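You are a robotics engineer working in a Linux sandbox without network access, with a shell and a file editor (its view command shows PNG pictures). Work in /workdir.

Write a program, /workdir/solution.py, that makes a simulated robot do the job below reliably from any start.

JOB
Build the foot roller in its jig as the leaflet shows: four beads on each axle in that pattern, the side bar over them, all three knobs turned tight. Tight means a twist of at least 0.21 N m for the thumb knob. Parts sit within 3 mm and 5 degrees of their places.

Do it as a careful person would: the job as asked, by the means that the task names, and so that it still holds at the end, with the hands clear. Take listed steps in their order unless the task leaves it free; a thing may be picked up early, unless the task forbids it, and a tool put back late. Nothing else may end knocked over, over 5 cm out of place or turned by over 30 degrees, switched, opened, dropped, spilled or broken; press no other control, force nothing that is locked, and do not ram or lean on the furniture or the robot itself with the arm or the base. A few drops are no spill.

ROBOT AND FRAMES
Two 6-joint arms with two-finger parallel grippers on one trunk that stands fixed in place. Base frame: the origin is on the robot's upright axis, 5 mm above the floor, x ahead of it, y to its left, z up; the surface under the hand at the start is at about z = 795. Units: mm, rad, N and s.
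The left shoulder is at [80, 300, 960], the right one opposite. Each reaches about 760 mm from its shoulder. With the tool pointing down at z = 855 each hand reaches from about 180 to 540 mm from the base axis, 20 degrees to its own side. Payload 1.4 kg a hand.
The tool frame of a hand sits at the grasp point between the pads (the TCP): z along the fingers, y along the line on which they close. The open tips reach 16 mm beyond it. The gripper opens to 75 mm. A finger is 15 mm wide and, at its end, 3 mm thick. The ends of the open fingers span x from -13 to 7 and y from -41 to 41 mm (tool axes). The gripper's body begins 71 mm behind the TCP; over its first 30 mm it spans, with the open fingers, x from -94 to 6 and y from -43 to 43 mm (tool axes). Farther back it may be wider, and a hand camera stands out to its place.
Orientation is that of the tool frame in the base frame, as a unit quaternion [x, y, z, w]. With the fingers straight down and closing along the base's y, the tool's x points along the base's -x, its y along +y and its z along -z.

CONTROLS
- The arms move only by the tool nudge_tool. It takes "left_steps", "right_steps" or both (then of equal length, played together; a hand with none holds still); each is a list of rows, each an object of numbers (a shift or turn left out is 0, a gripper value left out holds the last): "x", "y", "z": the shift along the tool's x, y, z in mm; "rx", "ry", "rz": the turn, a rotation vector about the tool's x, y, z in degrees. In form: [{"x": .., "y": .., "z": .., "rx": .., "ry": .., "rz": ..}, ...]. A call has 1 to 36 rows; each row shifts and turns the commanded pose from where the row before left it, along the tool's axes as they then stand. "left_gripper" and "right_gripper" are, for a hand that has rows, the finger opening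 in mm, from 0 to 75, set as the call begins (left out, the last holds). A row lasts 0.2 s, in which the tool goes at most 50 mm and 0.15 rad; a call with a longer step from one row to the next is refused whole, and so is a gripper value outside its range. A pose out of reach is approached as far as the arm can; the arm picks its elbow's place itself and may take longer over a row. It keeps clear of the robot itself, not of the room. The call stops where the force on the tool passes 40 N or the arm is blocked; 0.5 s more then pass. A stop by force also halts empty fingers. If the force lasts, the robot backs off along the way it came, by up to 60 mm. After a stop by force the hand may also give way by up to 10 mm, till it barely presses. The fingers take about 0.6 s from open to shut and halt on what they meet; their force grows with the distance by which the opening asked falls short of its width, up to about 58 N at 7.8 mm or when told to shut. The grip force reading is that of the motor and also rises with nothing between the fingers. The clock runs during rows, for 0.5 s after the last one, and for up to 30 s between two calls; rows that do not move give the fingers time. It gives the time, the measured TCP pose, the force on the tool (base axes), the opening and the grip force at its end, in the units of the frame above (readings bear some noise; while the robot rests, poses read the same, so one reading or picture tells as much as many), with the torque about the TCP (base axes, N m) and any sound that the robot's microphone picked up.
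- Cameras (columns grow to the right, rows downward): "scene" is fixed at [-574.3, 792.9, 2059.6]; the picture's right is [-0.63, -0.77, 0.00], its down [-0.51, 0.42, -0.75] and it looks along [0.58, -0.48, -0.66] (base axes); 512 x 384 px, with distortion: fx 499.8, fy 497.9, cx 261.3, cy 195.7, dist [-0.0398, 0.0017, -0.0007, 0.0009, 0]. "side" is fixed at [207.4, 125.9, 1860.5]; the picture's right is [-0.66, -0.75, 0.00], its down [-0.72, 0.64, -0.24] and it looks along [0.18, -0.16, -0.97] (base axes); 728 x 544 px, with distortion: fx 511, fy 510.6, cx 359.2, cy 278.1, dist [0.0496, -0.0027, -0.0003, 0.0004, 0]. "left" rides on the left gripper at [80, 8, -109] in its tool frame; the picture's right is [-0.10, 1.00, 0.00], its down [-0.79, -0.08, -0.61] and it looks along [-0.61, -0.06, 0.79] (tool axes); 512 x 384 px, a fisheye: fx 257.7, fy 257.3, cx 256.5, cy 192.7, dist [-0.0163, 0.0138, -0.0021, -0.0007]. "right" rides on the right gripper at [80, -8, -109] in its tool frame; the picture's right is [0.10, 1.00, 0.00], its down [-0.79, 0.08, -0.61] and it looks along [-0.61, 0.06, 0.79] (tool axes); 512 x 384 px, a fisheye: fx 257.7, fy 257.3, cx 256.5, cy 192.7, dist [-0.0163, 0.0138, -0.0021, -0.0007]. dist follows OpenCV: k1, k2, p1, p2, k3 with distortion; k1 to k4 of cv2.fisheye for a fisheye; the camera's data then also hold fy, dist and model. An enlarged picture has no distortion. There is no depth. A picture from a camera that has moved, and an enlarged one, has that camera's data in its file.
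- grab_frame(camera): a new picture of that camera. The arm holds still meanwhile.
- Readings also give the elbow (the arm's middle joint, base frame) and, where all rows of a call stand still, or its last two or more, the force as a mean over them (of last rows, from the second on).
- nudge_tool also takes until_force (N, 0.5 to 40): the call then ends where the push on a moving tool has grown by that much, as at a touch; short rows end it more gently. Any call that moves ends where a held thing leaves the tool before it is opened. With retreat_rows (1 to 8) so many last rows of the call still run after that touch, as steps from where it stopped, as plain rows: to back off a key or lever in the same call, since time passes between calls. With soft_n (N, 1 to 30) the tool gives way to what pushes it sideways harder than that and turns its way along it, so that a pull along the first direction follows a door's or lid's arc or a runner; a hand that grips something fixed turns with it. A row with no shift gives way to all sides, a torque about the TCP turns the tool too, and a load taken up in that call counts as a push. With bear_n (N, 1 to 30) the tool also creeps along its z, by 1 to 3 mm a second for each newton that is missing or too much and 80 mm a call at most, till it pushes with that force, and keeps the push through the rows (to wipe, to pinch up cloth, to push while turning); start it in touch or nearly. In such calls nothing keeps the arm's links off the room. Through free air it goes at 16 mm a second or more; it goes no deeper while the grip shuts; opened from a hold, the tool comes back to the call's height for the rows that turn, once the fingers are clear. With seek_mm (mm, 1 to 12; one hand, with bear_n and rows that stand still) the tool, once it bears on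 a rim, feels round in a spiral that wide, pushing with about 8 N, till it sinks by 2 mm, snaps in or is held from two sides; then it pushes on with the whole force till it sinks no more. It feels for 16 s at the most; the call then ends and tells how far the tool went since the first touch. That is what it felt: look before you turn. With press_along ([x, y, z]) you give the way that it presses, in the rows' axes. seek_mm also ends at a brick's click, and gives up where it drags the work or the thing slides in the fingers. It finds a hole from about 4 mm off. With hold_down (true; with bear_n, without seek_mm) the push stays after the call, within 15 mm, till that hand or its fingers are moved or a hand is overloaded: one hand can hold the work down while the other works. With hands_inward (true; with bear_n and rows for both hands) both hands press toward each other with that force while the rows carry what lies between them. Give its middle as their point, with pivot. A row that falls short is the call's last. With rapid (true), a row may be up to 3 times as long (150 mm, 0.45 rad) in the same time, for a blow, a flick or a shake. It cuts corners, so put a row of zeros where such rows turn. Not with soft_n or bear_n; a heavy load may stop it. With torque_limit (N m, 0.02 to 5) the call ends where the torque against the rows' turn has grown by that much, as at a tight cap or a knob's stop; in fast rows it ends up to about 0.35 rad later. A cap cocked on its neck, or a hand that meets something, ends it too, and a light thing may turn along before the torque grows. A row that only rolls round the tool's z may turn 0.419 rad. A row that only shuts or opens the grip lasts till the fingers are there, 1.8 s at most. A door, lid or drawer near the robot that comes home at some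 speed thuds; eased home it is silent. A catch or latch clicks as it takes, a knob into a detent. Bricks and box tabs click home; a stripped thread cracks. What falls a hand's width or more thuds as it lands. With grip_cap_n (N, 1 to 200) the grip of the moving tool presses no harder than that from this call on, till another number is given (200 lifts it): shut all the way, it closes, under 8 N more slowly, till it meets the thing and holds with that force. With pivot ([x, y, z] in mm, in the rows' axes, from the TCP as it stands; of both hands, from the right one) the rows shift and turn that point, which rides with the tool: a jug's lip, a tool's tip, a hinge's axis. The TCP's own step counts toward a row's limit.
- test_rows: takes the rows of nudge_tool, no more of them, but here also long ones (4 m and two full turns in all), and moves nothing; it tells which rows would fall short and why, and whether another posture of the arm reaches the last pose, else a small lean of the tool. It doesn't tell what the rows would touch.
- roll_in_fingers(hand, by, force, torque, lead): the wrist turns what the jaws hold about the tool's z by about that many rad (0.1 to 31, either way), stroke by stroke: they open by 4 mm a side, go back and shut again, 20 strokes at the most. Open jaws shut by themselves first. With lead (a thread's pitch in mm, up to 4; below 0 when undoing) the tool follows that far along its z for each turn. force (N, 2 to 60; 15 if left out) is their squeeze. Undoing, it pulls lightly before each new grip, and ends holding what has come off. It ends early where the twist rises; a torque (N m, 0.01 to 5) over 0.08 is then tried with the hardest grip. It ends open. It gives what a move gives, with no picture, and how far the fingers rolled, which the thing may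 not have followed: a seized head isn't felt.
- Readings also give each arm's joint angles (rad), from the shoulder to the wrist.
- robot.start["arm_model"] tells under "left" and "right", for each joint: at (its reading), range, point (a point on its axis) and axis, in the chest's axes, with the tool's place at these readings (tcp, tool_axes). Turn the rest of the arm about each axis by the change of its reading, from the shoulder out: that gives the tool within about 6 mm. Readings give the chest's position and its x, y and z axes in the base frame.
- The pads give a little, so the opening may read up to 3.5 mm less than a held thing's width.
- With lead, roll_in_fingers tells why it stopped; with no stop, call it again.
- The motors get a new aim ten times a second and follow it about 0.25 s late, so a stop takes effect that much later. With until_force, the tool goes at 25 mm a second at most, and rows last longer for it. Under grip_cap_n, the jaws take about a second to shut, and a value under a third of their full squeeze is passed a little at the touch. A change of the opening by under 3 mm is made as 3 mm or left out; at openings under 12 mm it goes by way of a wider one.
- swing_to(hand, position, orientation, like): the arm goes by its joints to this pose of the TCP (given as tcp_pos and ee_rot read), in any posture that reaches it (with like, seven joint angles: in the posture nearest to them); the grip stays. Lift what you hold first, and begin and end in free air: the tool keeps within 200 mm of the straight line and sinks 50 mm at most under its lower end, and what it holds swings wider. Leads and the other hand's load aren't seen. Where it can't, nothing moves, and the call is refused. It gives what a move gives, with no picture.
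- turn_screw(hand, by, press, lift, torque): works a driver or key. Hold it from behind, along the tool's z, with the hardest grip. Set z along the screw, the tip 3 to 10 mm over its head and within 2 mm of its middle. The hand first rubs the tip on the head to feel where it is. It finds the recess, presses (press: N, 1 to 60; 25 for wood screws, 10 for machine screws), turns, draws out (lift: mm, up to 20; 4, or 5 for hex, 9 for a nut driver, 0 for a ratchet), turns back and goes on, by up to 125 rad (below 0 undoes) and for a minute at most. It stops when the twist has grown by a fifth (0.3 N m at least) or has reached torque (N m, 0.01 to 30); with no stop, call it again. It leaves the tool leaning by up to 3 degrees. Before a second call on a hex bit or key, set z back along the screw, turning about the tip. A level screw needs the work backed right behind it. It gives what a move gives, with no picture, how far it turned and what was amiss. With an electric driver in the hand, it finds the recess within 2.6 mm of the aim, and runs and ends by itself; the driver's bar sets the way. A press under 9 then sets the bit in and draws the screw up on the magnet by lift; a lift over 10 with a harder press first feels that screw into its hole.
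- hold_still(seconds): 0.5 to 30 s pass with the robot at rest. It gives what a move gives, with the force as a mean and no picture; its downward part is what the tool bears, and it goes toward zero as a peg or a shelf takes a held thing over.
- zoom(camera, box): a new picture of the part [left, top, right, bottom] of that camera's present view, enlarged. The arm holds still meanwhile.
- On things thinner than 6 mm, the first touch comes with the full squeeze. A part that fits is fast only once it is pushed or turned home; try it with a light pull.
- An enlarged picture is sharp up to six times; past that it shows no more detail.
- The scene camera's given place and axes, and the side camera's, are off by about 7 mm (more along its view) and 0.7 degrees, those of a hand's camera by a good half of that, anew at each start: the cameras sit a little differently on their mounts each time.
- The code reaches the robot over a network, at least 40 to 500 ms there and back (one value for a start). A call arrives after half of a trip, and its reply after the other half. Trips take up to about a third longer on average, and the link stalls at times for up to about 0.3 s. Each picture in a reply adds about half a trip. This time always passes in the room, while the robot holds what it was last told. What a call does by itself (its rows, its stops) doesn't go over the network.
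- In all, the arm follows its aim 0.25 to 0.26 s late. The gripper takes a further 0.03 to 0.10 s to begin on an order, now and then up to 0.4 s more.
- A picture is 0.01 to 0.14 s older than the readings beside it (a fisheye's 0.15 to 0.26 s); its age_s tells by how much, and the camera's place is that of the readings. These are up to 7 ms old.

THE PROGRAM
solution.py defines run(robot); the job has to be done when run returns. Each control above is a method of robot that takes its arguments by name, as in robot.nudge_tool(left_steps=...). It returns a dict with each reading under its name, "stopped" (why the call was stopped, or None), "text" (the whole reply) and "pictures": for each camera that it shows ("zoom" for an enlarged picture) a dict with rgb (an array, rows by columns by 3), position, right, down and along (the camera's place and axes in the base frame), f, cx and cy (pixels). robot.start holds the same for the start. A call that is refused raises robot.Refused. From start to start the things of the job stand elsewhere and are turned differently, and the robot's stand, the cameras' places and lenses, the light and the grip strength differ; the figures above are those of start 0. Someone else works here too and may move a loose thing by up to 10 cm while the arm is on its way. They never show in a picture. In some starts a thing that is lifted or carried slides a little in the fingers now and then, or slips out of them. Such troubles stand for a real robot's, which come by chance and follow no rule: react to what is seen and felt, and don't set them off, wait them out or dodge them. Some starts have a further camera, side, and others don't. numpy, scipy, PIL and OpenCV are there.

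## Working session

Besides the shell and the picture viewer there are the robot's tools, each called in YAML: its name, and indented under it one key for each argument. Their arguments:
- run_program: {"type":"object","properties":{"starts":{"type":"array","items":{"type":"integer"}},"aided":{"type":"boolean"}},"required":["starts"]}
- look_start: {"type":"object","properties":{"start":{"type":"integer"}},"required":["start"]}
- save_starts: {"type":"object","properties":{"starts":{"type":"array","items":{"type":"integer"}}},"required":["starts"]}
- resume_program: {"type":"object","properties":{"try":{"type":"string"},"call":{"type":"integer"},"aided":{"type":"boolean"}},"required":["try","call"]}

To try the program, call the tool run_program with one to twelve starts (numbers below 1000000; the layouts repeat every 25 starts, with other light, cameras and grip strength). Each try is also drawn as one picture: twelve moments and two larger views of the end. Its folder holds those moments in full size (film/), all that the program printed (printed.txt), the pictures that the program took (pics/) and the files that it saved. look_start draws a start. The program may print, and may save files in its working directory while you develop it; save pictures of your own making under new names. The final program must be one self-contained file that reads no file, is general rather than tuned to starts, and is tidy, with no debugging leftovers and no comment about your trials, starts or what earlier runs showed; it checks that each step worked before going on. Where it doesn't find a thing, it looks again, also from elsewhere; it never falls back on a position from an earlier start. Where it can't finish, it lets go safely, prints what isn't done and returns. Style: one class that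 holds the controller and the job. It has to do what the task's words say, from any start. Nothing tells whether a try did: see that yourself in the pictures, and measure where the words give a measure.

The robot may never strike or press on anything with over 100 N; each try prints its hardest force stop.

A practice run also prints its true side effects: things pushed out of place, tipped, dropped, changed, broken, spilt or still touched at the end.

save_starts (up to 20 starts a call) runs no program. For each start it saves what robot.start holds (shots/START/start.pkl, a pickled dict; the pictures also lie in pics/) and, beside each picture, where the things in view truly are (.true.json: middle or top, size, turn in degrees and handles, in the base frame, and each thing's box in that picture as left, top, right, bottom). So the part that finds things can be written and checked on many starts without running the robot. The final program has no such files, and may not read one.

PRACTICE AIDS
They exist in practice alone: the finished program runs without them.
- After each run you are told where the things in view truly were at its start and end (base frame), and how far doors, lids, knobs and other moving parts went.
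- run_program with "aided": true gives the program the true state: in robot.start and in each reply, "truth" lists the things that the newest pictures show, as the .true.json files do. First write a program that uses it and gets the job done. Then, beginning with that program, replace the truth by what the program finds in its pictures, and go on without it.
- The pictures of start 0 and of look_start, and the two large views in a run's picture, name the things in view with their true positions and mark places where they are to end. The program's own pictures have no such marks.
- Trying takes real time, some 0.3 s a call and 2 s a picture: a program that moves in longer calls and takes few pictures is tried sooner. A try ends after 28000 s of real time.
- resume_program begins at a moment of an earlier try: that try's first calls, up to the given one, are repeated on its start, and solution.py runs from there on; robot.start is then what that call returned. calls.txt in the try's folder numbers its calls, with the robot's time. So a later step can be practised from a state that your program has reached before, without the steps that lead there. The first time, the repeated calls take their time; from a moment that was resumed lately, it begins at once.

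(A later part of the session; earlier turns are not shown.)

```bash
cd /workdir && cat src/e_plan.py
```

```text
# ---------------------------------------------------------------- planning

LEANS = [-30, -15, 0, 15, 30, 35, 40, 45, 50, 55, 60, 65, 70, 75, 90, 105, 120, 135]
HOVER = 55
# How far each joint usually lands from where a small step should take it.
JOINT_SCATTER = np.array([1.6, 4, 6, 4, 3, 3]) / 1000


def floor_at(room, points):
    return BOARD * (on_board(room.frame, points) > -6)


def clearance(room, arm, q, gap):
    """How far the hand, its load and the forearm stay from everything in the room."""
    pose, joints, _ = chain(arm, true_joints(arm, q, np.zeros(6)))
    seat = shoulder_seat(arm)
    tool = seat @ pose
    local = apply(inv(tool), room.points[norm(room.points - apply(tool, -70 * EZ)) < 220])
    least = np.minimum(finger_distance(local, gap), body_distance(local) - 3).min(initial=60)
    if room.load:
        least = min(least, thing_distance(room.load, local).min(initial=60))
    body = apply(tool, hand_outline(gap)[8:])
    links = apply(seat, np.vstack([np.linspace(joints[2], joints[3], 9), joints[4]]))
    tall = room.points[room.points[:, 2] > links[:, 2].min() - 70][::4]
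    return min(least, np.min(body[:, 2] - floor_at(room, body)) - 2, norm(tall[:, None] - links).min(initial=200) - 42)


def posture_cost(arm, q):
    """Grows as joints near their limits, as the arm straightens and as it reaches across."""
    return 20 * np.sum(np.maximum(0.25 - joint_room(arm, q), 0)) + 0.7 * (abs(q[4]) + abs(q[5])) + 4 * max(abs(q[0]) - 0.8, 0)


def grip_at(shape, lean):
    """Where the tool is, in a part's own axes, when it holds the part."""
    turn = tool_turn(0, lean * DEG)
    return rigid(turn, shape.waist * EZ - 5 * turn[:, 2])


def best_of(options):
    return max(options, key=lambda option: option.merit, default=None)


def grasp_of(room, arm, thing, grip):
    """The best pose in which an arm can take a thing with that grip, or set it down; None if there is none."""
    shape, options = thing.shape, []
    for tool in thing.pose @ np.array(shape.turns) @ grip:
        if tool[2, 2] > -0.2 or abs(tool[2, 1]) > 0.55:
            continue
        gap, up = shape.width + 14, unit(EZ - tool[2, 1] * tool[:3, 1])
        tips = apply(tool, hand_outline(gap)[:8])
        rise = max(np.max(floor_at(room, tips) + 3.5 - tips[:, 2]) / up[2], 0)
        tool, spare = shifted(tool, rise * up), 12
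        for height in (0, 20, HOVER):
            q = posture_for(arm, shifted(tool, height * up)) if rise < shape.leeway else None
            spare = -9 if q is None else min(spare, clearance(room, arm, q, gap))
            if spare < room.margin:
                break
        else:
            options.append(Record(arm=arm, thing=thing, grip=grip, tool=tool, up=up, gap=gap,
                                  merit=spare - 0.7 * rise - posture_cost(arm, q)))
    return best_of(options)


def heading_of(tool):
    return unit(np.cross(tool[:3, 1], EZ))


def goals_of(part, grip):
    """The poses in which a part may come down its axle, and what speaks against each.

    The bar may come with its far end raised, which takes less reach; it levels out on the studs.
    """
    for goal, pitch in product(part.pose @ np.array(part.shape.turns[:len(SPINS)]),
                               range(0, 14, 2) if part.shape is BAR else [0]):
        hinge = rigid(shift=goal[:3, 3] + AXLES[0] * heading_of(goal @ grip) - part.shape.foot * EZ)
        yield hinge @ rigid(rot(-pitch * DEG * (goal @ grip)[:3, 1])) @ inv(hinge) @ goal, 1.5 * pitch


def descents(room, arm, part, grip):
    """For each goal of a held part, the way down its axle and how low it gets; None where there is no way."""
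    shape, ways = part.shape, []
    top = room.frame.pose[2, 3] + STUD_TOP + shape.foot - part.pose[2, 3]
    needed = np.clip(top - 44, 0, 57)
    lookout = unit((part.pose[:3, 3] - arm.base * [1, -1, 1]) * [1, 1, 0])
    for goal, drawback in goals_of(part, grip):
        lowest, strain = np.inf, 0
        for height in np.linspace(top + 9, 0, int(top / 9) + 2):
            q = posture_for(arm, shifted(goal, height * EZ) @ grip)
            spare = -1 if q is None else clearance(room, arm, q, shape.width + 10)
            if spare < 3:
                break
            lowest, strain = height, max(strain, posture_cost(arm, q) + (height >= needed) * max(8 - spare, 0))
        drawback += 6 * (heading_of(goal @ grip) @ lookout) ** 2 + 15 * max(grip[2, 2] + 0.72, 0) + (lowest / 24) ** 2
        ways.append(Record(arm=arm, grip=grip, goal=goal, top=top, lowest=lowest, sweep=0, strain=strain,
                           merit=-strain - drawback) if lowest <= needed else None)
    return ways


def sweeps(ways, steps):
    """Those of a knob's ways from which the hand can turn on clockwise by so many steps."""
    for first in range(len(ways)):
        stretch = (ways + ways)[first:first + steps + 1]
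        if all(stretch):
            way, strain = stretch[0], max(each.strain for each in stretch)
            yield Record(**vars(way) | dict(sweep=steps * SPIN, strain=strain, merit=way.merit + way.strain - strain))


def descent(room, arm, part, grip):
    ways = descents(room, arm, part, grip)
    return best_of(sweeps(ways, 7) if part.shape is KNOB else filter(None, ways))


def holds(room, arms, part):
    """For each arm and grip that can bring a part to its seat, the best way down."""
    return list(filter(None, (descent(room, arm, part, grip_at(part.shape, lean))
                              for arm in arms for lean in LEANS if 0 <= lean <= 65)))


def stroke(room, arms, part):
    """The way to turn a knob that gets far at a time without strain."""
    strokes = [way for arm in arms for lean in (30, 40, 50, 55)
               for ways in [descents(room, arm, part, grip_at(KNOB, lean))]
               for steps in range(4, 15) for way in sweeps(ways, steps)]
    return max(strokes, key=lambda way: way.sweep / SPIN - 1.5 * way.strain)


def resting_places(room, arms, shape):
    """Ways in which a part could rest on free stretches of the mat that the hands reach easily."""
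    spots = GROUND[::20, ::20][room.mat[::20, ::20] > 28]
    reach = np.min([abs(norm((spots - arm.base)[:, :2]) - 380) for arm in arms], axis=0)
    free = np.minimum(norm(spots[:, None, :2] - room.points[::5, :2]).min(axis=1), 80) - 0.15 * reach
    spots = spots[np.argsort(-free)[:60 if shape is BAR else 6]]
    rests = [shifted(spin, (MAT + shape.foot) * EZ) for spin in SPINS[:18 if shape is BAR else 1:3]]
    if shape is KNOB:
        rests += [spin @ rigid(rot(EY * np.pi / 2), (MAT + shape.width / 2) * EZ) for spin in SPINS[::3]]
    places = [Record(shape=shape, pose=shifted(rest, spot)) for spot in spots for rest in rests]
    return [place for place in places if thing_distance(place, room.points).min() > 12
            and chart_at(room.mat, apply(place.pose, 0.6 * shape.skin)).min() > 8]


def lifted(arm, q, height):
    """A posture raised from the shoulder until the hand is that high."""
    q = q.copy()
    while apply(true_pose(arm, q, arm.slack), hand_outline(40))[:, 2].min() < height and q[1] > arm.limits[1, 0] + 0.1:
        q[1] -= 0.02
    return q


def between(arm, start, goal, reach):
    """Postures from start to goal, so close that the tool goes about that far from one to the next."""
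    poses = [chain(arm, q)[0] for q in np.linspace(start, goal, 5)]
    steps = 4 * np.array([difference(a, b) for a, b in zip(poses, poses[1:])])
    count = max(333 * norm(steps[:, :3]).max(), norm(steps[:, 3:]).max()) / reach
    return list(np.linspace(start, goal, int(count) + 2)[1:])


def route(room, arm, goal, gap):
    """The lowest way to a posture that keeps well clear of everything, or else the clearest."""
    ends = [(true_pose(arm, q, arm.slack), clearance(room, arm, q, gap)) for q in (arm.joints, goal)]
    routes = []
    for height in (70, 130, 190, 215, 260):
        stops = [arm.joints, lifted(arm, arm.joints, height), lifted(arm, goal, height), goal]
        lack = 0
        for q in (q for a, b in zip(stops, stops[1:]) for q in between(arm, a, b, 20)):
            tool = true_pose(arm, q, arm.slack)
            wanted = min([25] + [spare - 3 + 0.4 * norm((tool - end)[:2, 3]) for end, spare in ends])
            lack = max(lack, wanted - clearance(room, arm, q, gap), min(60, *(end[2, 3] for end, _ in ends)) - tool[2, 3])
        routes.append((lack, stops[1:]))
        if lack < 1:
            break
    return min(routes, key=lambda each: each[0])[1]


def trim_step(effects, miss):
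    """The joint step that best removes a small miss; as joints stick and slip, few of them take part."""
    options = []
    for used in product((0, 1), repeat=6):
        part = effects * used
        step = np.linalg.solve(part.T @ part + 100 * np.eye(6), part.T @ miss)
        options.append((10 * np.sum((miss - part @ step) ** 4) + np.sum((part * JOINT_SCATTER) ** 2), step))
    return min(options[1:], key=lambda each: each[0])[1]


def vantage(room, arm, point, blockers, rival):
    """A posture from which an arm's camera sees a point past the blockers, across a rival line of sight."""
    options = []
    seat = camera_seat(arm)
    for heading, lean, aside, away in product(range(-120, 121, 20), (0, 15, 30, 45, 60), (-0.5, 0, 0.5),
                                              (220, 280, 340, 400)):
        turn = tool_turn(heading * DEG, lean * DEG)
        sight = turn @ seat[:3, :3] @ unit(np.array([aside, -0.33, 1]))
        q = posture_for(arm, rigid(turn, point - away * sight - turn @ seat[:3, 3]), margin=0.1)
        if q is not None:
            level = unit(sight * [1, 1, 0])
            poor = 10 * (level @ rival) ** 2 + 6 * (level @ room.frame.pose[:3, 0]) ** 8 + abs(lean - 40) / 20
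            options.append((away / 60 + poor + posture_cost(arm, q) / 2, q, sight))
    for _, q, sight in sorted(options, key=lambda each: each[0]):
        ray = point - sight * np.c_[70:200:10]
        apart = norm(blockers[:, None] - apply(true_pose(arm, q, arm.slack), HAND_SKIN)).min()
        if apart > 70 and norm(blockers[:, None] - ray).min() > 18 and clearance(room, arm, q, 0) > 40:
            return q
    return None
```

```bash
cd /workdir && sed -n 1,330p src/f_job.py
```

```text
# ---------------------------------------------------------------- the job

# Where the left hand looks from at first (x, y, height over the table, heading, lean); the right one mirrors it.
SURVEY = [(330, 420, 155, 20, -10), (330, 300, 135, 70, -15), (480, 340, 125, 60, 0), (500, 330, 125, 0, 15),
          (505, 330, 125, -85, 0), (440, 320, 135, -60, -10), (300, 300, 135, 0, -15), (300, 160, 135, -80, -10),
          (290, 150, 145, -10, -10), (300, 60, 155, 0, 0), (360, 90, 215, -35, 40), (490, 70, 245, 15, 45),
          (480, 120, 245, -75, 45), (480, 130, 300, -15, 42), (565, 230, 215, -5, 28), (390, 200, 205, -15, 20),
          (330, 360, 190, -30, 20)]
TABLE_GUESS = 795
# How far a started knob still has to go down its thread, at 1 mm a turn.
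THREAD = 5.6
# The leaflet's steps: each part, and its seat along the frame and over the lower bar.
LAYERS = [(SMOOTH, GROOVED), (GROOVED, KNOBBLY), (GROOVED, KNOBBLY), (SMOOTH, GROOVED)]
STEPS = ([(outer if x else middle, x, 13 + 26 * level)
          for level, (middle, outer) in enumerate(LAYERS) for x in sorted(AXLES, key=abs)]
         + [(BAR, 0, SHOULDER + 8)] + [(KNOB, x, SHOULDER + 27.5) for x in sorted(AXLES, key=abs)])


class FootRollerJob:
    """Drives the two arms and builds the roller.

    A LookupError means that something is not where it was thought to be: the step begins again with a new look.
    A RuntimeError ends the job.
    """

    def __init__(self, robot):
        self.robot, self.reply = robot, robot.start
        self.arms = [make_arm(robot.start, name) for name in ("left", "right")]
        self.lenses = robot.start["pictures"]
        self.things, self.built, self.doubted, self.close_views = [], [], [], []
        self.chance = np.random.default_rng(0)
        self.frame = self.clutter = None

    # ------------------------------------------------------------ moving

    def note(self, reply):
        self.reply = reply
        for arm in self.arms:
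            joints = read_joints(arm, reply)
            arm.slack = np.clip(arm.slack + (joints - arm.joints) / 0.0026, -1, 1)
            arm.joints, arm.gap = joints, reply[arm.name + "_finger_gap"]

    def play(self, arm, aims, gap=None, **options):
        """Sends joint aims as rows; tells whether they all ran."""
        if gap is not None:
            options[arm.name + "_gripper"] = float(gap)
        rows = []
        for goal in np.clip(aims, *(arm.limits + [0.004, -0.004]).T):
            for arm.aim in between(arm, arm.aim, goal, 46):
                command = chain(arm, arm.aim)[0]
                step, arm.command = inv(arm.command) @ command, command
                values = np.r_[step[:3, 3], rotvec(step[:3, :3]) / DEG].tolist()
                rows.append(dict(zip(("x", "y", "z", "rx", "ry", "rz"), values)))
        for first in range(0, len(rows), 36):
            self.note(self.robot.nudge_tool(**{arm.name + "_steps": rows[first:first + 36]}, **options))
            cut_short = self.reply["stopped"] or "out of reach" in self.reply["text"]
            if cut_short:
                self.anchor(arm)
            if arm.load and arm.gap < 10:
                lost, arm.load = arm.load, None
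                raise LookupError(f"the {lost.shape.name} left the fingers")
            if cut_short:
                return False
        return True

    def anchor(self, arm):
        """Sets the arm's command anew where the arm is, as rows count from a command that a stop leaves unknown."""
        arm.aim = aim_for(arm, arm.joints, 0)
        arm.command = chain(arm, arm.aim)[0]
        self.note(self.robot.swing_to(hand=arm.name, position=arm.command[:3, 3].tolist(),
                                      orientation=Rotation.from_matrix(arm.command[:3, :3]).as_quat().tolist(),
                                      like=list(self.reply[arm.name + "_joint angles"])))

    def relax(self, arm, rows=1, **options):
        """Stays, and no longer pushes against anything."""
        return self.play(arm, [aim_for(arm, arm.joints, 0)] * rows, **options)

    def partner(self, arm):
        return self.arms[arm is self.arms[0]]

    def room(self, arm=None, without=None):
        """What an arm has to keep clear of."""
        things = [thing for thing in self.things + self.built + [self.frame] if thing is not without]
        points = [apply(thing.pose, thing.shape.skin) for thing in things] + [self.clutter]
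        points += [PEDESTAL + each.base * [1, 1, 0] for each in self.arms]
        if arm:
            other = self.partner(arm)
            forearm = apply(shoulder_seat(other), np.linspace(*chain(other, other.joints)[1][2:4], 8))
            points += [apply(tool_pose(other), HAND_SKIN)] + [forearm + 35 * way for way in (EX, -EX, EY, -EY, -EZ)]
        return Record(things=things, points=np.vstack(points), frame=self.frame, load=arm and arm.load, margin=2)

    def travel(self, arm, goal, gap=None):
        """Goes over whatever is in the way to a posture."""
        for _ in range(3):
            aims, last = [], arm.joints
            for stop, reach in zip(route(self.room(arm), arm, goal, max(arm.gap, gap or 0)), (25, 38, 18)):
                if norm(stop - last) > 0.002:
                    way = np.clip((stop - last) / 0.01, -1, 1)
                    aims += [aim_for(arm, q, way) for q in between(arm, last, stop, reach) + [stop]]
                last = stop
            if self.play(arm, aims + 3 * (aims[-1:] or [arm.aim]), gap):
                self.anchor(arm)
                return
        raise RuntimeError(f"the {arm.name} arm is stopped on its way")

    def park(self, arm):
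        if norm(arm.joints - arm.stations[-1]) > 0.1:
            self.travel(arm, arm.stations[-1])

    def glide(self, arm, goal, pace, pivot=(0, 0, 0), press=0.0, rest=2, **options):
        """Takes a point of the tool straight to where it is in the goal pose, so many mm a row."""
        handle = rigid(shift=pivot)
        start = tool_pose(arm) @ handle
        step = difference(goal @ handle, start)
        aims, last, way = [], arm.joints, np.zeros(6)
        for part in np.linspace(0, 1, int(max(norm(step[3:]), 150 * norm(step[:3])) / pace) + 2)[1:]:
            q = motor_joints(arm, stepped(start, part * step) @ inv(handle), arm.slack)
            way, last = np.clip(way + (q - last) / 0.003, -1, 1), q
            aims.append(aim_for(arm, q + arm.faults[3] * abs(way) * (np.sign(way) - arm.slack), way, press))
        return self.play(arm, aims + aims[-1:] * rest, **options)

    def settle(self, arm, goal, tolerance, pivot=(0, 0, 0), tries=10):
        """Inches toward a pose until the turn and a point's shift are within tolerance; tells whether they are."""
        handle, kick = rigid(shift=pivot), np.full(6, 1.3)
        for left in range(tries, -1, -1):
            miss = difference(goal @ handle, tool_pose(arm) @ handle) / tolerance
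            if abs(miss).max() < 1 or not left:
                return abs(miss).max() < 1
            start = arm.joints
            effects = joint_effects(arm, start, apply(chain(arm, start)[0], pivot)) / np.c_[tolerance]
            step = trim_step(effects, miss)
            way = np.sign(step)
            step += arm.faults[3] * abs(way) * (way - arm.slack)
            idle = 0.3 * arm.slack * (way == 0)
            if not self.play(arm, [aim_for(arm, start + step, way * push + idle) for push in (kick, 0.9)]):
                return False
            kick = np.where(way * (arm.joints - start) < 0.3 * abs(step), kick + 0.25, kick)
            kick = np.where(way * (arm.joints - start) > abs(step) + 0.003, kick - 0.2, kick)

    def sink(self, arm, depth, pace=3, **options):
        """Lowers the hand from the shoulder alone, which keeps it true sideways; gives how far it went."""
        start, height = arm.joints, tool_pose(arm)[2, 3]
        shoulder = np.eye(6)[1]
        turn = -depth / joint_effects(arm, start, chain(arm, start)[0][:3, 3])[5, 1]
        turns = np.linspace(0, turn, int(abs(depth) / pace) + 2).tolist() + [turn]
        self.play(arm, [aim_for(arm, start + part * shoulder, np.sign(turn) * shoulder) for part in turns], **options)
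        return height - tool_pose(arm)[2, 3]

    # ------------------------------------------------------------ looking

    def look(self, arm, point=None, radius=30):
        """A view from an arm's camera: the wide one, or one enlarged round a point."""
        if point is None:
            picture = self.robot.grab_frame(camera=arm.name)["pictures"][arm.name]
        else:
            wide = make_view(self.lenses[arm.name], arm)
            half = np.clip(wide.focal[0] * np.arctan(radius / norm(point - wide.pose[:3, 3])), 43, 170)
            middle = np.clip(project(wide, point), half, np.array(wide.rgb.shape[1::-1]) - 1 - half)
            box = np.r_[middle - half, middle + half].astype(int).tolist()
            picture = self.robot.zoom(camera=arm.name, box=box)["pictures"]["zoom"]
        view = make_view(picture, arm)
        view.tones = tones_of(view.rgb, 0.6 if point is None else 1.1)
        view.open = np.pad(np.ones_like(view.rgb[4:-4, 4:-4, 0]), 4)
        view.hands = [(tool_pose(each), each.gap) for each in self.arms]
        return view

    def tour(self):
        """Wide views of the table from many sides; after the first round, from somewhat different places."""
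        views, self.close_views = self.close_views, []
        for arm in self.arms:
            for station in arm.stations:
                if self.frame is None:
                    self.play(arm, [station] * 6)
                else:
                    station = np.clip(station + self.chance.uniform(-0.06, 0.06, 6), *arm.limits.T)
                    if clearance(self.room(arm), arm, station, 0) < 25:
                        continue
                    self.travel(arm, station, 0)
                views.append(self.look(arm))
                mask_hand(views[-1], camera_seat(arm), 2.5 if self.frame else 6)
        return views

    def survey(self):
        """Calibrates the arms on what they see of the table, and finds the frame and the parts."""
        for arm in self.arms:
            arm.stations = [solve_joints(arm, rigid(tool_turn(heading * DEG * arm.side, lean * DEG),
                                                    [x, y * arm.side, TABLE_GUESS + z]))
                            for x, y, z, heading, lean in SURVEY]
            self.play(arm, [solve_joints(arm, shifted(arm.command, [-30, 20 * arm.side, 80]))], gap=0)
        views = self.tour()
        spots, self.miss = calibrate(self.arms, views)
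        level = table_frame(spots, TABLE_GUESS)
        for arm in self.arms:
            arm.level = level
            for view in views:
                if view.hand == arm.name:
                    view.pose, view.hands = level @ view.pose, []
                    mask_hand(view, camera_seat(arm), 2.5)
        self.frame = levelled(find_frame(views))
        self.find_parts(views)
        self.clutter = find_clutter(apply(level, spots), self.frame, self.things)

    def find_parts(self, views):
        """Takes the likeliest finds for the parts that are still to be built in."""
        for view in views:
            mask_things(view, self.built)
        finds = find_small_parts(views, self.frame) + find_bars(views)
        for find in finds:
            find.score *= 0.85 ** sum(norm(find.pose[:3, 3] - place) < 10 for place in self.doubted)
        finds = distinct([levelled(find) for find in finds if plausible(find, views, self.frame)])
        wanted = [shape.name for shape, _, _ in STEPS[len(self.built):]]
        self.things = []
        for find in finds:
            if find.shape.name in wanted:
                wanted.remove(find.shape.name)
                self.things.append(find)

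    def post_lookout(self, way):
        """Brings the free hand's camera to where it sees the work from the side."""
        other = self.partner(way.arm)
        tools = [shifted(way.goal, height * EZ) @ rigid(rot(-EZ * turn)) @ way.grip
                 for height in (way.top, way.lowest) for turn in np.arange(0, way.sweep + 0.3, 0.4)]
        post = vantage(self.room(other), other, apply(way.goal, (way.top / 2 - 8) * EZ),
                       np.vstack([apply(tool, HAND_SKIN) for tool in tools]), heading_of(tools[0]))
        self.travel(other, other.stations[-1] if post is None else post)

    def anchors(self):
        return [self.frame] + [thing for thing in self.built if thing.shape is BAR or thing.shape is KNOB]

    def see_load(self, arm, at_frame=True):
        """Finds how the part lies in the fingers and gives its pose; at the frame, by both cameras against it."""
        tool, shape = tool_pose(arm), arm.load.shape
        pose = tool @ arm.load.pose
        views = [self.look(eye, pose[:3, 3] - 10 * EZ, shape.span + 10) for eye in (self.arms if at_frame else [arm])]
        terms = dict(views=views, spread=[0.03, 0.1, 0.03, 3, 2, 3], axes=tool[:3, :3], others=self.built,
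                     anchors=self.anchors() if at_frame else ())
        found = fit(Record(shape=shape, pose=pose), **terms)
        if found.score < 0.4:
            slides = [rigid(rot(EY * turn), (x, 0, z)) for turn in (-0.3, 0, 0.3)
                      for x, z in ((0, 0), (-7, 0), (7, 0), (0, -7), (0, 7))]
            found = best_fit(shape, [tool @ slide @ inv(tool) @ found.pose for slide in slides], **terms)
        if found.score < 0.25:
            raise LookupError(f"the {shape.name} can't be made out in the fingers")
        arm.load.pose = inv(tool) @ found.pose
        return found.pose

    def height_of(self, part):
        """How far over its seat a part is seen on its axle; infinite if it isn't seen near it."""
        views = [self.look(arm, part.pose[:3, 3], part.shape.span + 20) for arm in self.arms]
        found = best_fit(part.shape, [shifted(part.pose, z * EZ) for z in (0, 5)], views, [0.01, 0.01, 0.003, 0.4, 0.4, 4],
                         (5, 4, 3, 2, 1.5, 1, 0.7), others=self.built, anchors=self.anchors())
        return (found.pose - part.pose)[2, 3] if found.score > 0.21 else np.inf

    def on_axle(self, part):
        """Whether a part is seen on its seat, or a knob on its thread: from here, or else from farther off."""
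        limit = 7.2 if part.shape is KNOB else 3
        if abs(self.height_of(part)) < limit:
            return True
        self.park_both()
        return abs(self.height_of(part)) < limit

    # ------------------------------------------------------------ handling

    def park_both(self):
        for arm in sorted(self.arms, key=lambda arm: norm(arm.joints - arm.stations[-1])):
            self.park(arm)

    def take(self, grasp):
        """Picks a loose thing up, after a close look at it."""
        arm, thing, shape = grasp.arm, grasp.thing, grasp.thing.shape
        self.park(self.partner(arm))
        self.travel(arm, motor_joints(arm, shifted(grasp.tool, HOVER * grasp.up)), grasp.gap)
        view = self.look(arm, thing.pose[:3, 3], shape.span + 5)
        found = best_fit(shape, [thing.pose], [view], [0.02, 0.02, 0.03, 4, 4, 1.5], others=self.room(without=thing).things)
        if found.score < 0.35:
            self.doubted.append(thing.pose[:3, 3])
            self.close_views = [view]
            raise LookupError(f"the {shape.name} isn't where it was seen")
        tool = found.pose @ inv(thing.pose) @ grasp.tool
        self.glide(arm, tool, 8)
        self.settle(arm, tool, [0.035] * 3 + [1.5] * 3)
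        self.relax(arm, 7, gap=0, grip_cap_n=shape.squeeze)
        if abs(arm.gap + 1 - shape.width) > 4:
            self.release(arm, grasp.gap, HOVER * grasp.up)
            raise LookupError(f"the fingers missed the {shape.name}")
        arm.load = Record(shape=shape, pose=inv(tool_pose(arm)) @ found.pose, origin=grasp)
        if arm.load.pose[2, 2] > 0 and shape is not KNOB:
            arm.load.pose = arm.load.pose @ FLIP
        self.things = [other for other in self.things if other is not thing]
        self.glide(arm, shifted(tool, HOVER * grasp.up), 8, rest=3)
        self.see_load(arm, at_frame=False)

    def release(self, arm, gap, retreat):
        arm.load = None
        self.relax(arm, 4, gap=gap)
        self.glide(arm, shifted(tool_pose(arm), retreat), 8)

    def set_down(self, grasp):
        """Puts the held part on the table where a grasp has it."""
        arm = grasp.arm
        grasp = grasp_of(self.room(), arm, grasp.thing, inv(arm.load.pose)) or grasp
        self.travel(arm, motor_joints(arm, shifted(grasp.tool, HOVER * grasp.up)))
        self.glide(arm, shifted(grasp.tool, 4 * EZ), 6)
        self.settle(arm, shifted(grasp.tool, 4 * EZ), [0.035] * 3 + [3, 3, 2])
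        self.sink(arm, 7)
        self.release(arm, grasp.gap, HOVER * grasp.up)
        self.things.append(grasp.thing)

    def best_grasp(self, things, ways):
        """The best grasp of any of the things that suits one of the ways down the axle."""
        options = []
        for thing in things:
            room = self.room(without=thing)
            for way in ways:
                grasp = grasp_of(room, way.arm, thing, way.grip)
                if grasp:
                    grasp.merit += way.merit
                    options.append(grasp)
        return best_of(options)

    def rearrange(self, things, ways):
        """Moves one of the things to where it can be taken in one of those ways; tells whether it could."""
        options = []
        for thing in things:
            room = self.room(without=thing)
            lifts = list(filter(None, (grasp_of(room, arm, thing, grip_at(thing.shape, lean))
                                       for arm in self.arms for lean in LEANS)))
            for place in resting_places(room, self.arms, thing.shape) if lifts else []:
```

```bash
cd /workdir && sed -n '331,$p' src/f_job.py; cat dev/mk.sh
```

```text
                onward = [grasp.merit + way.merit for way in ways
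                          for grasp in [grasp_of(room, way.arm, place, way.grip)] if grasp]
                for lift in lifts if onward or not ways else []:
                    drop = grasp_of(room, lift.arm, place, lift.grip)
                    if drop:
                        options.append(Record(lift=lift, drop=drop, merit=2 * lift.merit + drop.merit + max(onward, default=0)))
        move = best_of(options)
        if move:
            self.take(move.lift)
            self.set_down(move.drop)
        return bool(move)

    def fetch(self, part):
        """Picks up a part so that it can go on its seat, first moving it or a neighbour if need be."""
        ways = holds(self.room(), self.arms, part)
        if not ways:
            raise RuntimeError(f"no hand reaches the seat of the {part.shape.name}")
        for _ in range(4):
            stock = [thing for thing in self.things if thing.shape is part.shape]
            grasp = self.best_grasp(stock, ways)
            if grasp:
                self.take(grasp)
                return grasp.arm
            crowd = [thing for thing in self.things
                     if any(0 < thing_distance(each, apply(thing.pose, thing.shape.skin)).min() < 60 for each in stock)]
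            if not (self.rearrange(stock, ways) or self.rearrange(crowd, [])):
                break
        raise LookupError(f"no {part.shape.name} is seen where a hand can take it")

    def line_up(self, arm, goal):
        """Brings the held part to a pose at the frame, by what both cameras see."""
        shape = arm.load.shape
        for _ in range(4):
            self.see_load(arm)
            before = arm.joints
            self.settle(arm, goal @ inv(arm.load.pose), shape.tolerance, apply(arm.load.pose, -shape.foot * EZ), 15)
            if arm.joints is before or shape.tolerance[3] > 0.8:
                return

    def enter(self, arm, way, gate):
        """Gets the held part past the height at which it could come to rest on the axle."""
        depth = 1 if arm.load.shape is KNOB else 5
        for ahead in (0, 0, 1.5, -1.5, 0, 3, -3):
            self.line_up(arm, shifted(way.goal, (gate + 4) * EZ + ahead * heading_of(tool_pose(arm))))
            self.sink(arm, 16, 2)
            if (self.see_load(arm) - way.goal)[2, 3] < gate - depth:
                return
            self.glide(arm, shifted(way.goal, (gate + 6) * EZ) @ inv(arm.load.pose), 3)
        raise LookupError(f"the {arm.load.shape.name} doesn't go on its axle")

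    def mount(self, part):
        """Fetches a part, puts it on its axle and lets go of it; a knob is started on its thread."""
        arm, shape = self.fetch(part), part.shape
        way = descent(self.room(), arm, part, inv(arm.load.pose))
        if not way:
            raise LookupError(f"the {shape.name} lies too far askew in the fingers")

        def tool_at(height):
            return shifted(way.goal, height * EZ) @ inv(arm.load.pose)

        self.travel(arm, motor_joints(arm, tool_at(way.top + 9)))
        self.post_lookout(way)
        self.anchor(arm)
        self.enter(arm, way, way.top)
        if shape is KNOB:
            self.twist(arm, way, way.sweep, press=2)
            self.release(arm, shape.width + 14, 12 * EZ)
            return
        if shape is not BAR:
            shoulder = way.top - (STUD_TOP - SHOULDER)
            self.glide(arm, tool_at(shoulder + 5), 4)
            self.enter(arm, way, shoulder)
        for press in (0.5, 2, 4):
            left = (shifted(part.pose, way.lowest * EZ) - tool_pose(arm) @ arm.load.pose)[:3, 3]
            if left[2] < -3:
                self.glide(arm, shifted(tool_pose(arm), left), 4, press=press)
        self.release(arm, shape.width + 10, (way.top + 9 - way.lowest) * EZ)

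    def twist(self, arm, way, angle, press=1):
        """Turns the hand clockwise about an axle; gives the torque against it."""
        tool = tool_pose(arm)
        goal = way.goal @ rigid(rot(-EZ * angle), -EZ * angle / (2 * np.pi)) @ inv(way.goal) @ tool
        self.glide(arm, goal, 15, apply(inv(tool) @ way.goal, 10 * EZ), press)
        return self.reply[arm.name + "_ft_torque"][2]

    def tighten(self, part):
        """Turns a started knob down, stroke by stroke, until it twice resists firmly."""
        way = stroke(self.room(), self.arms, part)
        arm, wide, height, free, firm = way.arm, KNOB.width + 14, THREAD, [], 0
        self.things.append(Record(shape=KNOB, pose=shifted(part.pose, height * EZ)))
        self.park(self.partner(arm))
        self.travel(arm, motor_joints(arm, shifted(way.goal, (way.top + 9) * EZ) @ way.grip), wide)
        self.things.pop()
        for count in range(1, 70):
            start = shifted(way.goal, max(height, 0) * EZ) @ way.grip
            self.glide(arm, start, 17, 5 * EZ)
            self.settle(arm, start, [0.04, 0.04, 0.15, 1.5, 1.5, 2], 5 * EZ)
            self.relax(arm, 4, gap=0, grip_cap_n=KNOB.squeeze)
            if abs(arm.gap - KNOB.width) > 5:
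                self.release(arm, wide, 12 * EZ)
                raise LookupError("the thumb knob has left its thread")
            pieces, limit = 1 if height > 0.9 else int(way.sweep / 0.35), np.median(free or [0.1]) + 0.4
            for _ in range(pieces):
                torque = self.twist(arm, way, way.sweep / pieces)
                firm = firm + 1 if torque > limit else firm
                if torque > limit:
                    break
                free.append(torque)
                height -= way.sweep / pieces / (2 * np.pi)
            else:
                firm = 0
            self.relax(arm, 3, gap=wide)
            if firm == 2:
                self.glide(arm, shifted(tool_pose(arm), (way.top + 9) * EZ), 8)
                if 1.5 < self.height_of(part) < way.top:
                    raise RuntimeError("the thumb knob jams before it is down")
                return
            if count % 5 == 0:
                seen = self.height_of(part)
                height = seen if seen < way.top else height
        raise RuntimeError("the thumb knob doesn't get tight")

    def let_go(self):
        """Puts back what a hand still holds, and draws both hands back."""
        for arm in self.arms:
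            if arm.load:
                try:
                    self.glide(arm, shifted(tool_pose(arm), 30 * EZ), 6)
                    self.set_down(arm.load.origin)
                except LookupError as trouble:
                    print(f"While letting go, {trouble}.")
        self.park_both()

    def attempt(self, action, part):
        try:
            action(part)
            return True
        except LookupError as trouble:
            print(f"Looking again, as {trouble}.")
            self.let_go()
            return False

    def add(self, part):
        """Does one step of the leaflet."""
        for _ in range(6):
            self.attempt(self.mount, part)
            if self.on_axle(part) and (part.shape is not KNOB or self.attempt(self.tighten, part)):
                self.built.append(part)
                return
            self.find_parts(self.tour())
        raise RuntimeError(f"the {part.shape.name} could not be put in its place")

    def build(self):
        try:
            self.survey()
            for shape, x, z in STEPS[len(self.built):]:
                self.add(Record(shape=shape, pose=self.frame.pose @ rigid(shift=(x, 0, z))))
            self.park_both()
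            print("The foot roller is built and its three knobs are tight.")
        except (RuntimeError, self.robot.Refused) as trouble:
            print(f"Not done, as {trouble}. Still missing:", ", ".join(step[0].name for step in STEPS[len(self.built):]))
            self.let_go()


def run(robot):
    FootRollerJob(robot).build()
#!/bin/bash
cd /workdir; if [ -z "$1" ]; then cat src/*.py > solution.py; else cat src/*.py dev/x_dev.py dev/x_$1.py > solution.py; fi; python3 -c "import solution"
```

```bash
cd /workdir && cat dev/x_dev.py dev/x_j.py dev/x_k.py; echo ------; cat dev/lib.py dev/t39.py dev/ed.py; ls dev runs | head -150
```

```text
import pickle, time, os, traceback, hashlib
np.set_printoptions(precision=2, suppress=True, linewidth=220)
SHAPES={x.name:x for x in (GROOVED,KNOBBLY,SMOOTH,KNOB,BAR,FRAME)}
def TP(p,az,t): return rigid(tool_turn(az*DEG,t*DEG),p)
def slim(v): return Record(**{k:x for k,x in vars(v).items() if k not in ('tones',)})
def dd(a,b): x=difference(a,b); return '[%.1f %.1f %.1f | %.1f %.1f %.1f]'%(*(x[:3]/DEG),*x[3:])
class Pk(pickle.Pickler):
    def persistent_id(s,o): return o.name if isinstance(o,Record) and hasattr(o,'skin') else None
class Up(pickle.Unpickler):
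    def persistent_load(s,n): return SHAPES[n]
def dump(o,p):
    with open(p,'wb') as f: Pk(f).dump(o)
def key_of(r): return hashlib.md5(repr([np.round(r[k],3).tolist() for k in ('left_tcp_pos','right_tcp_pos','left_joint angles')]).encode()).hexdigest()[:10]
def nm(t): return '%s(%.0f,%.0f,%.0f t%.0f)'%(t.shape.name.replace('thumb knob','T').replace('side bar','B')[0],*t.pose[:3,3],np.arccos(np.clip(t.pose[2,2],-1,1))/DEG)
_fit=fit; D=[]
def fit(thing,views,*a,**k):
    f=_fit(thing,views,*a,**k)
    if views and views[0].fisheye is None and f.score>=getattr(views[0],'best',Record(score=-1)).score:
        views[0].best=f; views[0].first=getattr(views[0],'first',thing.pose)
        for i,v in enumerate(views):
            m=rigid(shift=thing.pose[:3,3]); C=stepped(m,f.state[6*i+6:6*i+12])@inv(m) if k.get('anchors') and hasattr(f,'state') else np.eye(4)
            v.fits=[Record(shape=t.shape,pose=C@t.pose,score=f.score) for t in (f,*k.get('anchors',()))]; v.others=list(k.get('others',())); v.start=views[0].first
    return f
def tagged(name):
    g=getattr(FootRollerJob,name)
    def w(s,*a,**k):
        old=s.tag; s.tag=(old+'.' if old else '')+name; n=len(s.shots)
        try: return g(s,*a,**k)
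        finally:
            for v in s.shots[n:]:
                if hasattr(v,'best'):
                    f=v.best; s.say('  fit@%d'%v.call,v.tag.split('.')[-1],'%.2f'%f.score,dd(f.pose,v.first),*([apply(inv(s.frame.pose),f.pose[:3,3]).round(1),f.state[6:].reshape(-1,6)[:,3:].ravel().round(1)] if len(getattr(f,'state',[]))>6 else [])); del v.best
            s.tag=old
    setattr(FootRollerJob,name,w)
for _n in ('tour','take','see_load','height_of','tighten','enter'): tagged(_n)
_print=print
def print(*a,**k):
    _print(*a,**k)
    if 'file' not in k and D: D[0].say('PRINT',*a)
class Dev(FootRollerJob):
    SKIP=('robot','reply','f','shots','data','moves','views','kept','t0','resumed')
    def __init__(s, robot):
        s.f=open('log.txt','w'); s.shots=[]; s.data=[]; s.moves=[]; s.calls=0; s.tag=''; s.t0=time.time(); s.resumed=robot.start['clock']>0
        if s.resumed:
            s.robot,s.reply=robot,robot.start; vars(s).update(Up(open(open('/workdir/dev/resume.txt').read().strip(),'rb')).load())
            FootRollerJob.note(s,robot.start)
        else: super().__init__(robot)
        s.L,s.R=s.arms; D.append(s)
    def state(s): return {k:v for k,v in vars(s).items() if k not in s.SKIP}
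    def checkpoint(s,name=''):
        st=s.state(); st['lenses']={k:{**v,'rgb':np.broadcast_to(np.zeros((1,1,0),np.uint8),(384,512,0))} for k,v in s.lenses.items()}
        dump(st,'ck_%d.pkl'%s.calls); s.say('CK',name)
    def survey(s):
        if s.resumed: return
        p='/workdir/dev/cache/%s.pkl'%key_of(s.robot.start)
        if CACHE and os.path.exists(p):
            st=Up(open(p,'rb')).load()
            for a,b in zip(s.arms,st['arms']):
                a.faults,a.level,a.stations=b.faults,b.level,b.stations
                s.play(a,[solve_joints(a,shifted(a.command,[-30,20*a.side,80]))]+[a.stations[-1]]*4,gap=0)
            for k in ('things','frame','mat','clutter'): setattr(s,k,st[k])
        else:
            super().survey()
            try: dump(s.state(),p)
            except OSError: pass
        s.say('frame',s.frame.pose[:3,3],round(bearing(s.frame.pose[:3,0])/DEG),round(s.frame.score,2),getattr(s,'miss',0))
    def find_parts(s,views):
        super().find_parts(views); s.flush(); s.say('parts',' '.join(nm(t)+'/%.2f'%t.score for t in s.things))
    def add(s,part):
        s.flush(); s.checkpoint('STEP %d %s t=%.0f'%(len(s.built),part.shape.name,time.time()-s.t0)); super().add(part)
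    def take(s,g):
        s.say('take',g.arm.name,nm(g.thing),'lean %.0f head %.0f merit %.1f'%(np.arccos(-g.grip[2,2])/DEG,bearing(g.tool[:3,2]-g.tool[:3,0])/DEG,g.merit)); super().take(g); s.say(' gap',g.arm.gap,'load',dd(inv(g.arm.load.pose),g.grip) if g.thing.shape is BAR else (g.arm.load.pose[:3,2:].T.ravel()))
    def set_down(s,g): s.say('set_down',nm(g.thing)); super().set_down(g)
    def post_lookout(s,w):
        super().post_lookout(w); o=s.partner(w.arm); T=w.goal@w.grip
        s.say(' way lean %.0f head %.0f low %.0f sweep %.0f merit %.1f'%(np.arccos(-T[2,2])/DEG,bearing(T[:3,2]-T[:3,0])/DEG,w.lowest,w.sweep/DEG,w.merit),'eye',(tool_pose(o)@camera_seat(o))[:3,3].round())
    def settle(s,a,goal,tol,pivot=(0,0,0),tries=10):
        c=s.calls; ok=super().settle(a,goal,tol,pivot,tries); H=rigid(shift=pivot)
        if not ok or 'tighten' not in s.tag: s.say('  settle',ok,s.calls-c,dd(tool_pose(a)@H,goal@H))
        return ok
    def sink(s,a,*k,**kw):
        x=super().sink(a,*k,**kw); s.say('  sink %.1f'%x,s.reply[a.name+'_contact_force']); return x
    def twist(s,a,w,ang,**k):
        x=super().twist(a,w,ang,**k); s.say('  twist %.0f %.2f g %.1f'%(ang/DEG,x,a.gap)); return x
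    def say(s,*a): print('[%d %.0f]'%(s.calls,s.reply['clock']),*a,file=s.f,flush=True)
    def note(s,o):
        s.calls+=1; before=[a.joints for a in s.arms]; super().note(o)
        s.moves.append((s.calls,s.tag,[(a.aim,a.joints,b,o[a.name+'_contact_force'],o[a.name+'_ft_torque'],a.gap) for a,b in zip(s.arms,before)]))
        if o['stopped']: s.say('STOP',o['stopped'])
        e=s.extra()
        if e: s.say('TEXT',e)
    def extra(s): return ' | '.join(x for x in s.reply['text'].split('\n') if not x.startswith(('left_','right_','chest','clock','right joints','left joints')))
    def show(s,a,tag=''):
        h=a.name; s.say(tag,'at',tool_pose(a)[:3,3].round(1),'lag',np.round((a.aim-aim_for(a,a.joints,0))*1000).astype(int),'F',s.reply[h+'_contact_force'],'T',s.reply[h+'_ft_torque'],'g',a.gap,s.reply[h+'_grasp_force'])
    def look(s,*a,**k):
        v=super().look(*a,**k); s.calls+=1; v.tag=s.tag; v.call=s.calls; v.fits=[]; s.shots.append(v); return v
    def flush(s):
        s.kept=[]
        for v in s.shots:
            w=slim(v); w.rgb=cv2.imencode('.jpg',v.rgb,[cv2.IMWRITE_JPEG_QUALITY,97,cv2.IMWRITE_JPEG_SAMPLING_FACTOR,cv2.IMWRITE_JPEG_SAMPLING_FACTOR_444])[1] if v.fisheye is None else cv2.imencode('.png',v.rgb)[1]; w.open=cv2.imencode('.png',v.open)[1]; s.kept.append(w)
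        s.shots=[]
        with open('views.pkl','ab') as f: Pk(f).dump(s.kept)
        s.kept=[]
    def save(s):
        s.flush(); dump((s.arms,s.data,s.moves),'data.pkl')
CACHE=False
def run(robot):
    d=Dev(robot)
    try: main(d)
    except Exception: d.say(traceback.format_exc()); print(traceback.format_exc()[-300:])
    finally: d.save()
def main(d):
    d.build(); d.say('END t=%.0f'%(time.time()-d.t0))
def skip(s,part):
    h=s.height_of(part); part.pose=shifted(part.pose,(h if h<8 else 5.6)*EZ)
Dev.tighten=skip
def main(d):
    d.build(); d.say('END t=%.0f'%(time.time()-d.t0))
------
import sys, pickle, glob, os
sys.path.insert(0,'/workdir/dev')
from mont import mont
def load_src(g, parts=None):
    for f in sorted(glob.glob('/workdir/src/*.py')):
        if parts is None or os.path.basename(f)[0] in parts:
            exec(compile(open(f).read(),f,'exec'),g)
load_src(globals())
np.set_printoptions(precision=2, suppress=True, linewidth=220)
def ld(p): return pickle.load(open(p,'rb'))
def bgr(v): return np.ascontiguousarray(v.rgb[:,:,::-1])
ALL=(0,1,3,5,8,12,15,18,19,20,22,23)
SH={'grooved roller bead':GROOVED,'knobbly roller bead':KNOBBLY,'smooth roller bead':SMOOTH,'thumb knob':KNOB,'roller side bar':BAR}
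def dset(s):
    arms,sp,th,V=ld(f'/workdir/dev/d{s}.pkl'); M={}
    for v in V:
        v.tones=tones_of(v.rgb,1.1 if v.fisheye is None else .6)
        if v.tag=='survey':
            if v.hand not in M: mask_hand(v,camera_seat(arms[v.hand]),2.5); M[v.hand]=v.open
            v.open=M[v.hand]
        else: v.open=np.pad(np.ones(np.array(v.rgb.shape[:2])-8,np.uint8),4)
        v.hands=[(v.tools[h],v.gaps[h]) for h in v.tools] if v.tag!='survey' else []
    return arms,sp,th,V
def draw(v,things,im=None,col=(0,255,0),others=(),k=1):
    if im is None: im=cv2.resize(bgr(v),None,fx=k,fy=k,interpolation=cv2.INTER_CUBIC)
    for t in things:
        p,_=visible_edges(t,v,others,600)
        for u in project(v,apply(t.pose,p)): cv2.circle(im,tuple(int(x) for x in np.clip(((u+.5)*k-.5)*16,-1e5,1e5)),16,col,-1,cv2.LINE_AA,4)
    return im
def tilt(T): return np.arccos(np.clip(T[2,2],-1,1))/DEG

def rviews(d):
    V=ld(d+'/views.pkl')
    for v in V: v.tones=tones_of(v.rgb,1.1 if v.fisheye is None else .6)
    return V
def untone(im): return np.clip(np.exp(np.nan_to_num(im)@np.linalg.inv(np.float32([[0.3, 1.5, 0], [0.5, -1.5, 1.5], [0.2, 0, -1.5]])))-20,0,255).astype(np.uint8)[:,:,::-1].copy()
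def cellxy(p): return (int((p[1]+640)/2),int((p[0]-160)/2))
SHAPES={x.name:x for x in (GROOVED,KNOBBLY,SMOOTH,KNOB,BAR,FRAME)}
class Up(pickle.Unpickler):
    def persistent_load(s,n): return SHAPES[n]
def ld(p): return Up(open(p,'rb')).load()
def vw(run):
    out={}
    with open(f'/workdir/runs/{run}/views.pkl','rb') as f:
        while f.peek(1): out.update({v.call:v for v in Up(f).load()})
    return out
def toned(v):
    if v.rgb.ndim<3: v.rgb,v.open=cv2.imdecode(v.rgb,1),cv2.imdecode(v.open,0)
    if not hasattr(v,'tones'): v.tones=tones_of(v.rgb,1.1 if v.fisheye is None else .6)
    return v
def ck(run,call):
    c=max(int(f.split('ck_')[1][:-4]) for f in glob.glob(f'/workdir/runs/{run}/ck_*.pkl') if int(f.split('ck_')[1][:-4])<=call); return Record(**ld(f'/workdir/runs/{run}/ck_{c}.pkl'))
def dd(a,b): x=difference(a,b); return '[%.1f %.1f %.1f | %.1f %.1f %.1f]'%(*(x[:3]/DEG),*x[3:])
def drawfit(V,start,f,anchors,others=()):
    out=[]
    for i,v in enumerate(V):
        m=rigid(shift=start[:3,3]); C=stepped(m,f.state[6*i+6:6*i+12])@inv(m) if anchors else np.eye(4)
        T=[Record(shape=t.shape,pose=C@t.pose) for t in (f,*anchors)]
        out.append(np.ascontiguousarray(draw(v,T,others=T+[o for o in others if not any(o is a for a in anchors)])[::-1,::-1]))
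    return out
def nm(t): return '%s(%.0f,%.0f,%.0f t%.0f)'%(t.shape.name.replace('thumb knob','T').replace('side bar','B')[0],*t.pose[:3,3],tilt(t.pose))+('/%.2f'%t.score if hasattr(t,'score') else '')
def job(run,call):
    J=FootRollerJob.__new__(FootRollerJob); vars(J).update(vars(ck(run,call))); J.frame.pose=J.frame.pose@SPINS[18*(J.frame.pose[0,1]>0)]; return J
def tours(run):
    T=[]; last=None
    for v in vw(run).values():
        if v.tag=='tour':
            if last!='tour' or (v.hand=='left' and T[-1][-1].hand=='right'): T.append([])
            T[-1].append(v)
        last=v.tag
    return T
from lib import *
import time
for run in sys.argv[1:]:
    V=[toned(v) for v in tours(run)[-1]]; J=job(run,9999); t0=time.time(); J.doubted=[]
    J.find_parts(V); print(run,round(time.time()-t0),' '.join(map(nm,J.things)),flush=True)
    with open('sc_%s.pkl'%run,'wb') as f: pickle.dump([(t.shape.name,t.pose,t.score) for t in J.things],f)
    im=untone(plan(V,25))
    for t in J.things:
        c=cellxy(t.pose[:3,3]); cv2.putText(im,nm(t)[0]+'%.0f'%(t.score*100),(c[0]+9,c[1]-7),0,.35,(255,0,0)); cv2.line(im,c,cellxy(apply(t.pose,25*EZ)),(0,255,0),2)
    cv2.imwrite('sc_%s.png'%run,im)
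class F:
    def __init__(s,n):
        import glob; s.p=glob.glob('/workdir/src/%s_*.py'%n)[0] if len(n)==1 else '/workdir/dev/'+n; s.t=open(s.p).read()
    def __enter__(s): return s
    def __exit__(s,e,*a):
        if not e: open(s.p,'w').write(s.t)
    def sub(s,a,b):
        assert a in s.t,a; s.t=s.t.replace(a,b)
    def span(s,a,b,c):
        i=s.t.index(a); j=s.t.index(b,i+1) if b else len(s.t); s.t=s.t[:i]+c+s.t[j:]
dev:
F0.pkl
F1.pkl
F12.pkl
F15.pkl
F18.pkl
F19.pkl
F20.pkl
F22.pkl
F23.pkl
F3.pkl
F5.pkl
F8.pkl
armfit.py
ba1.py
ba_006_start0.pkl
ba_006_start1.pkl
ba_006_start25.pkl
base.py
boxfit.py
cache
cal0.pkl
cal1.pkl
cam.py
d0.pkl
d1.pkl
d12.pkl
d15.pkl
d18.pkl
d19.pkl
d20.pkl
d22.pkl
d23.pkl
d3.pkl
d5.pkl
d8.pkl
ed.py
f0.pkl
f1.pkl
f12.pkl
f15.pkl
f18.pkl
f19.pkl
f20.pkl
f22.pkl
f23.pkl
f3.pkl
f5.pkl
f8.pkl
lib.py
mk.sh
mont.py
o1.txt
o2.txt
ortho.py
prep.py
reach.py
resume.txt
sc_023_start1.pkl
sc_023_start1.png
sc_023_start23.pkl
sc_023_start23.png
sc_027_start10.pkl
sc_027_start10.png
sc_027_start11.pkl
sc_027_start11.png
sc_027_start13.pkl
sc_027_start13.png
sc_027_start14.pkl
sc_027_start14.png
sc_027_start16.pkl
sc_027_start16.png
sc_027_start17.pkl
sc_027_start17.png
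sc_027_start21.pkl
sc_027_start21.png
sc_027_start24.pkl
sc_027_start24.png
sift1.py
src_023
src_ctx3
stats.py
sv.py
sw1.pkl
sw2.pkl
sw6.pkl
t1.py
t10.py
t11.py
t12.py
t13.py
t14.py
t15.py
t16.py
t17.py
t18.py
t19.py
t2.py
t20.py
t21.py
t22.py
t23.py
t24.py
t25.py
t26.py
t27.py
t28.py
t29.py
t3.py
t30.py
t31.py
t32.py
t33.py
t34.py
t35.py
t36.py
t37.py
t38.py
t39.py
t4.py
t5.py
t6.py
t7.py
t8.py
t9.py
t_cal.py
t_cal2.py
tr0.pkl
tr1.pkl
tr12.pkl
tr15.pkl
tr18.pkl
tr19.pkl
tr20.pkl
tr22.pkl
tr23.pkl
tr3.pkl
tr5.pkl
tr8.pkl
views0.pkl
views1.pkl
w0.pkl
w1.pkl
w12.pkl
w15.pkl
w18.pkl
w19.pkl
w20.pkl
w22.pkl
w23.pkl
```

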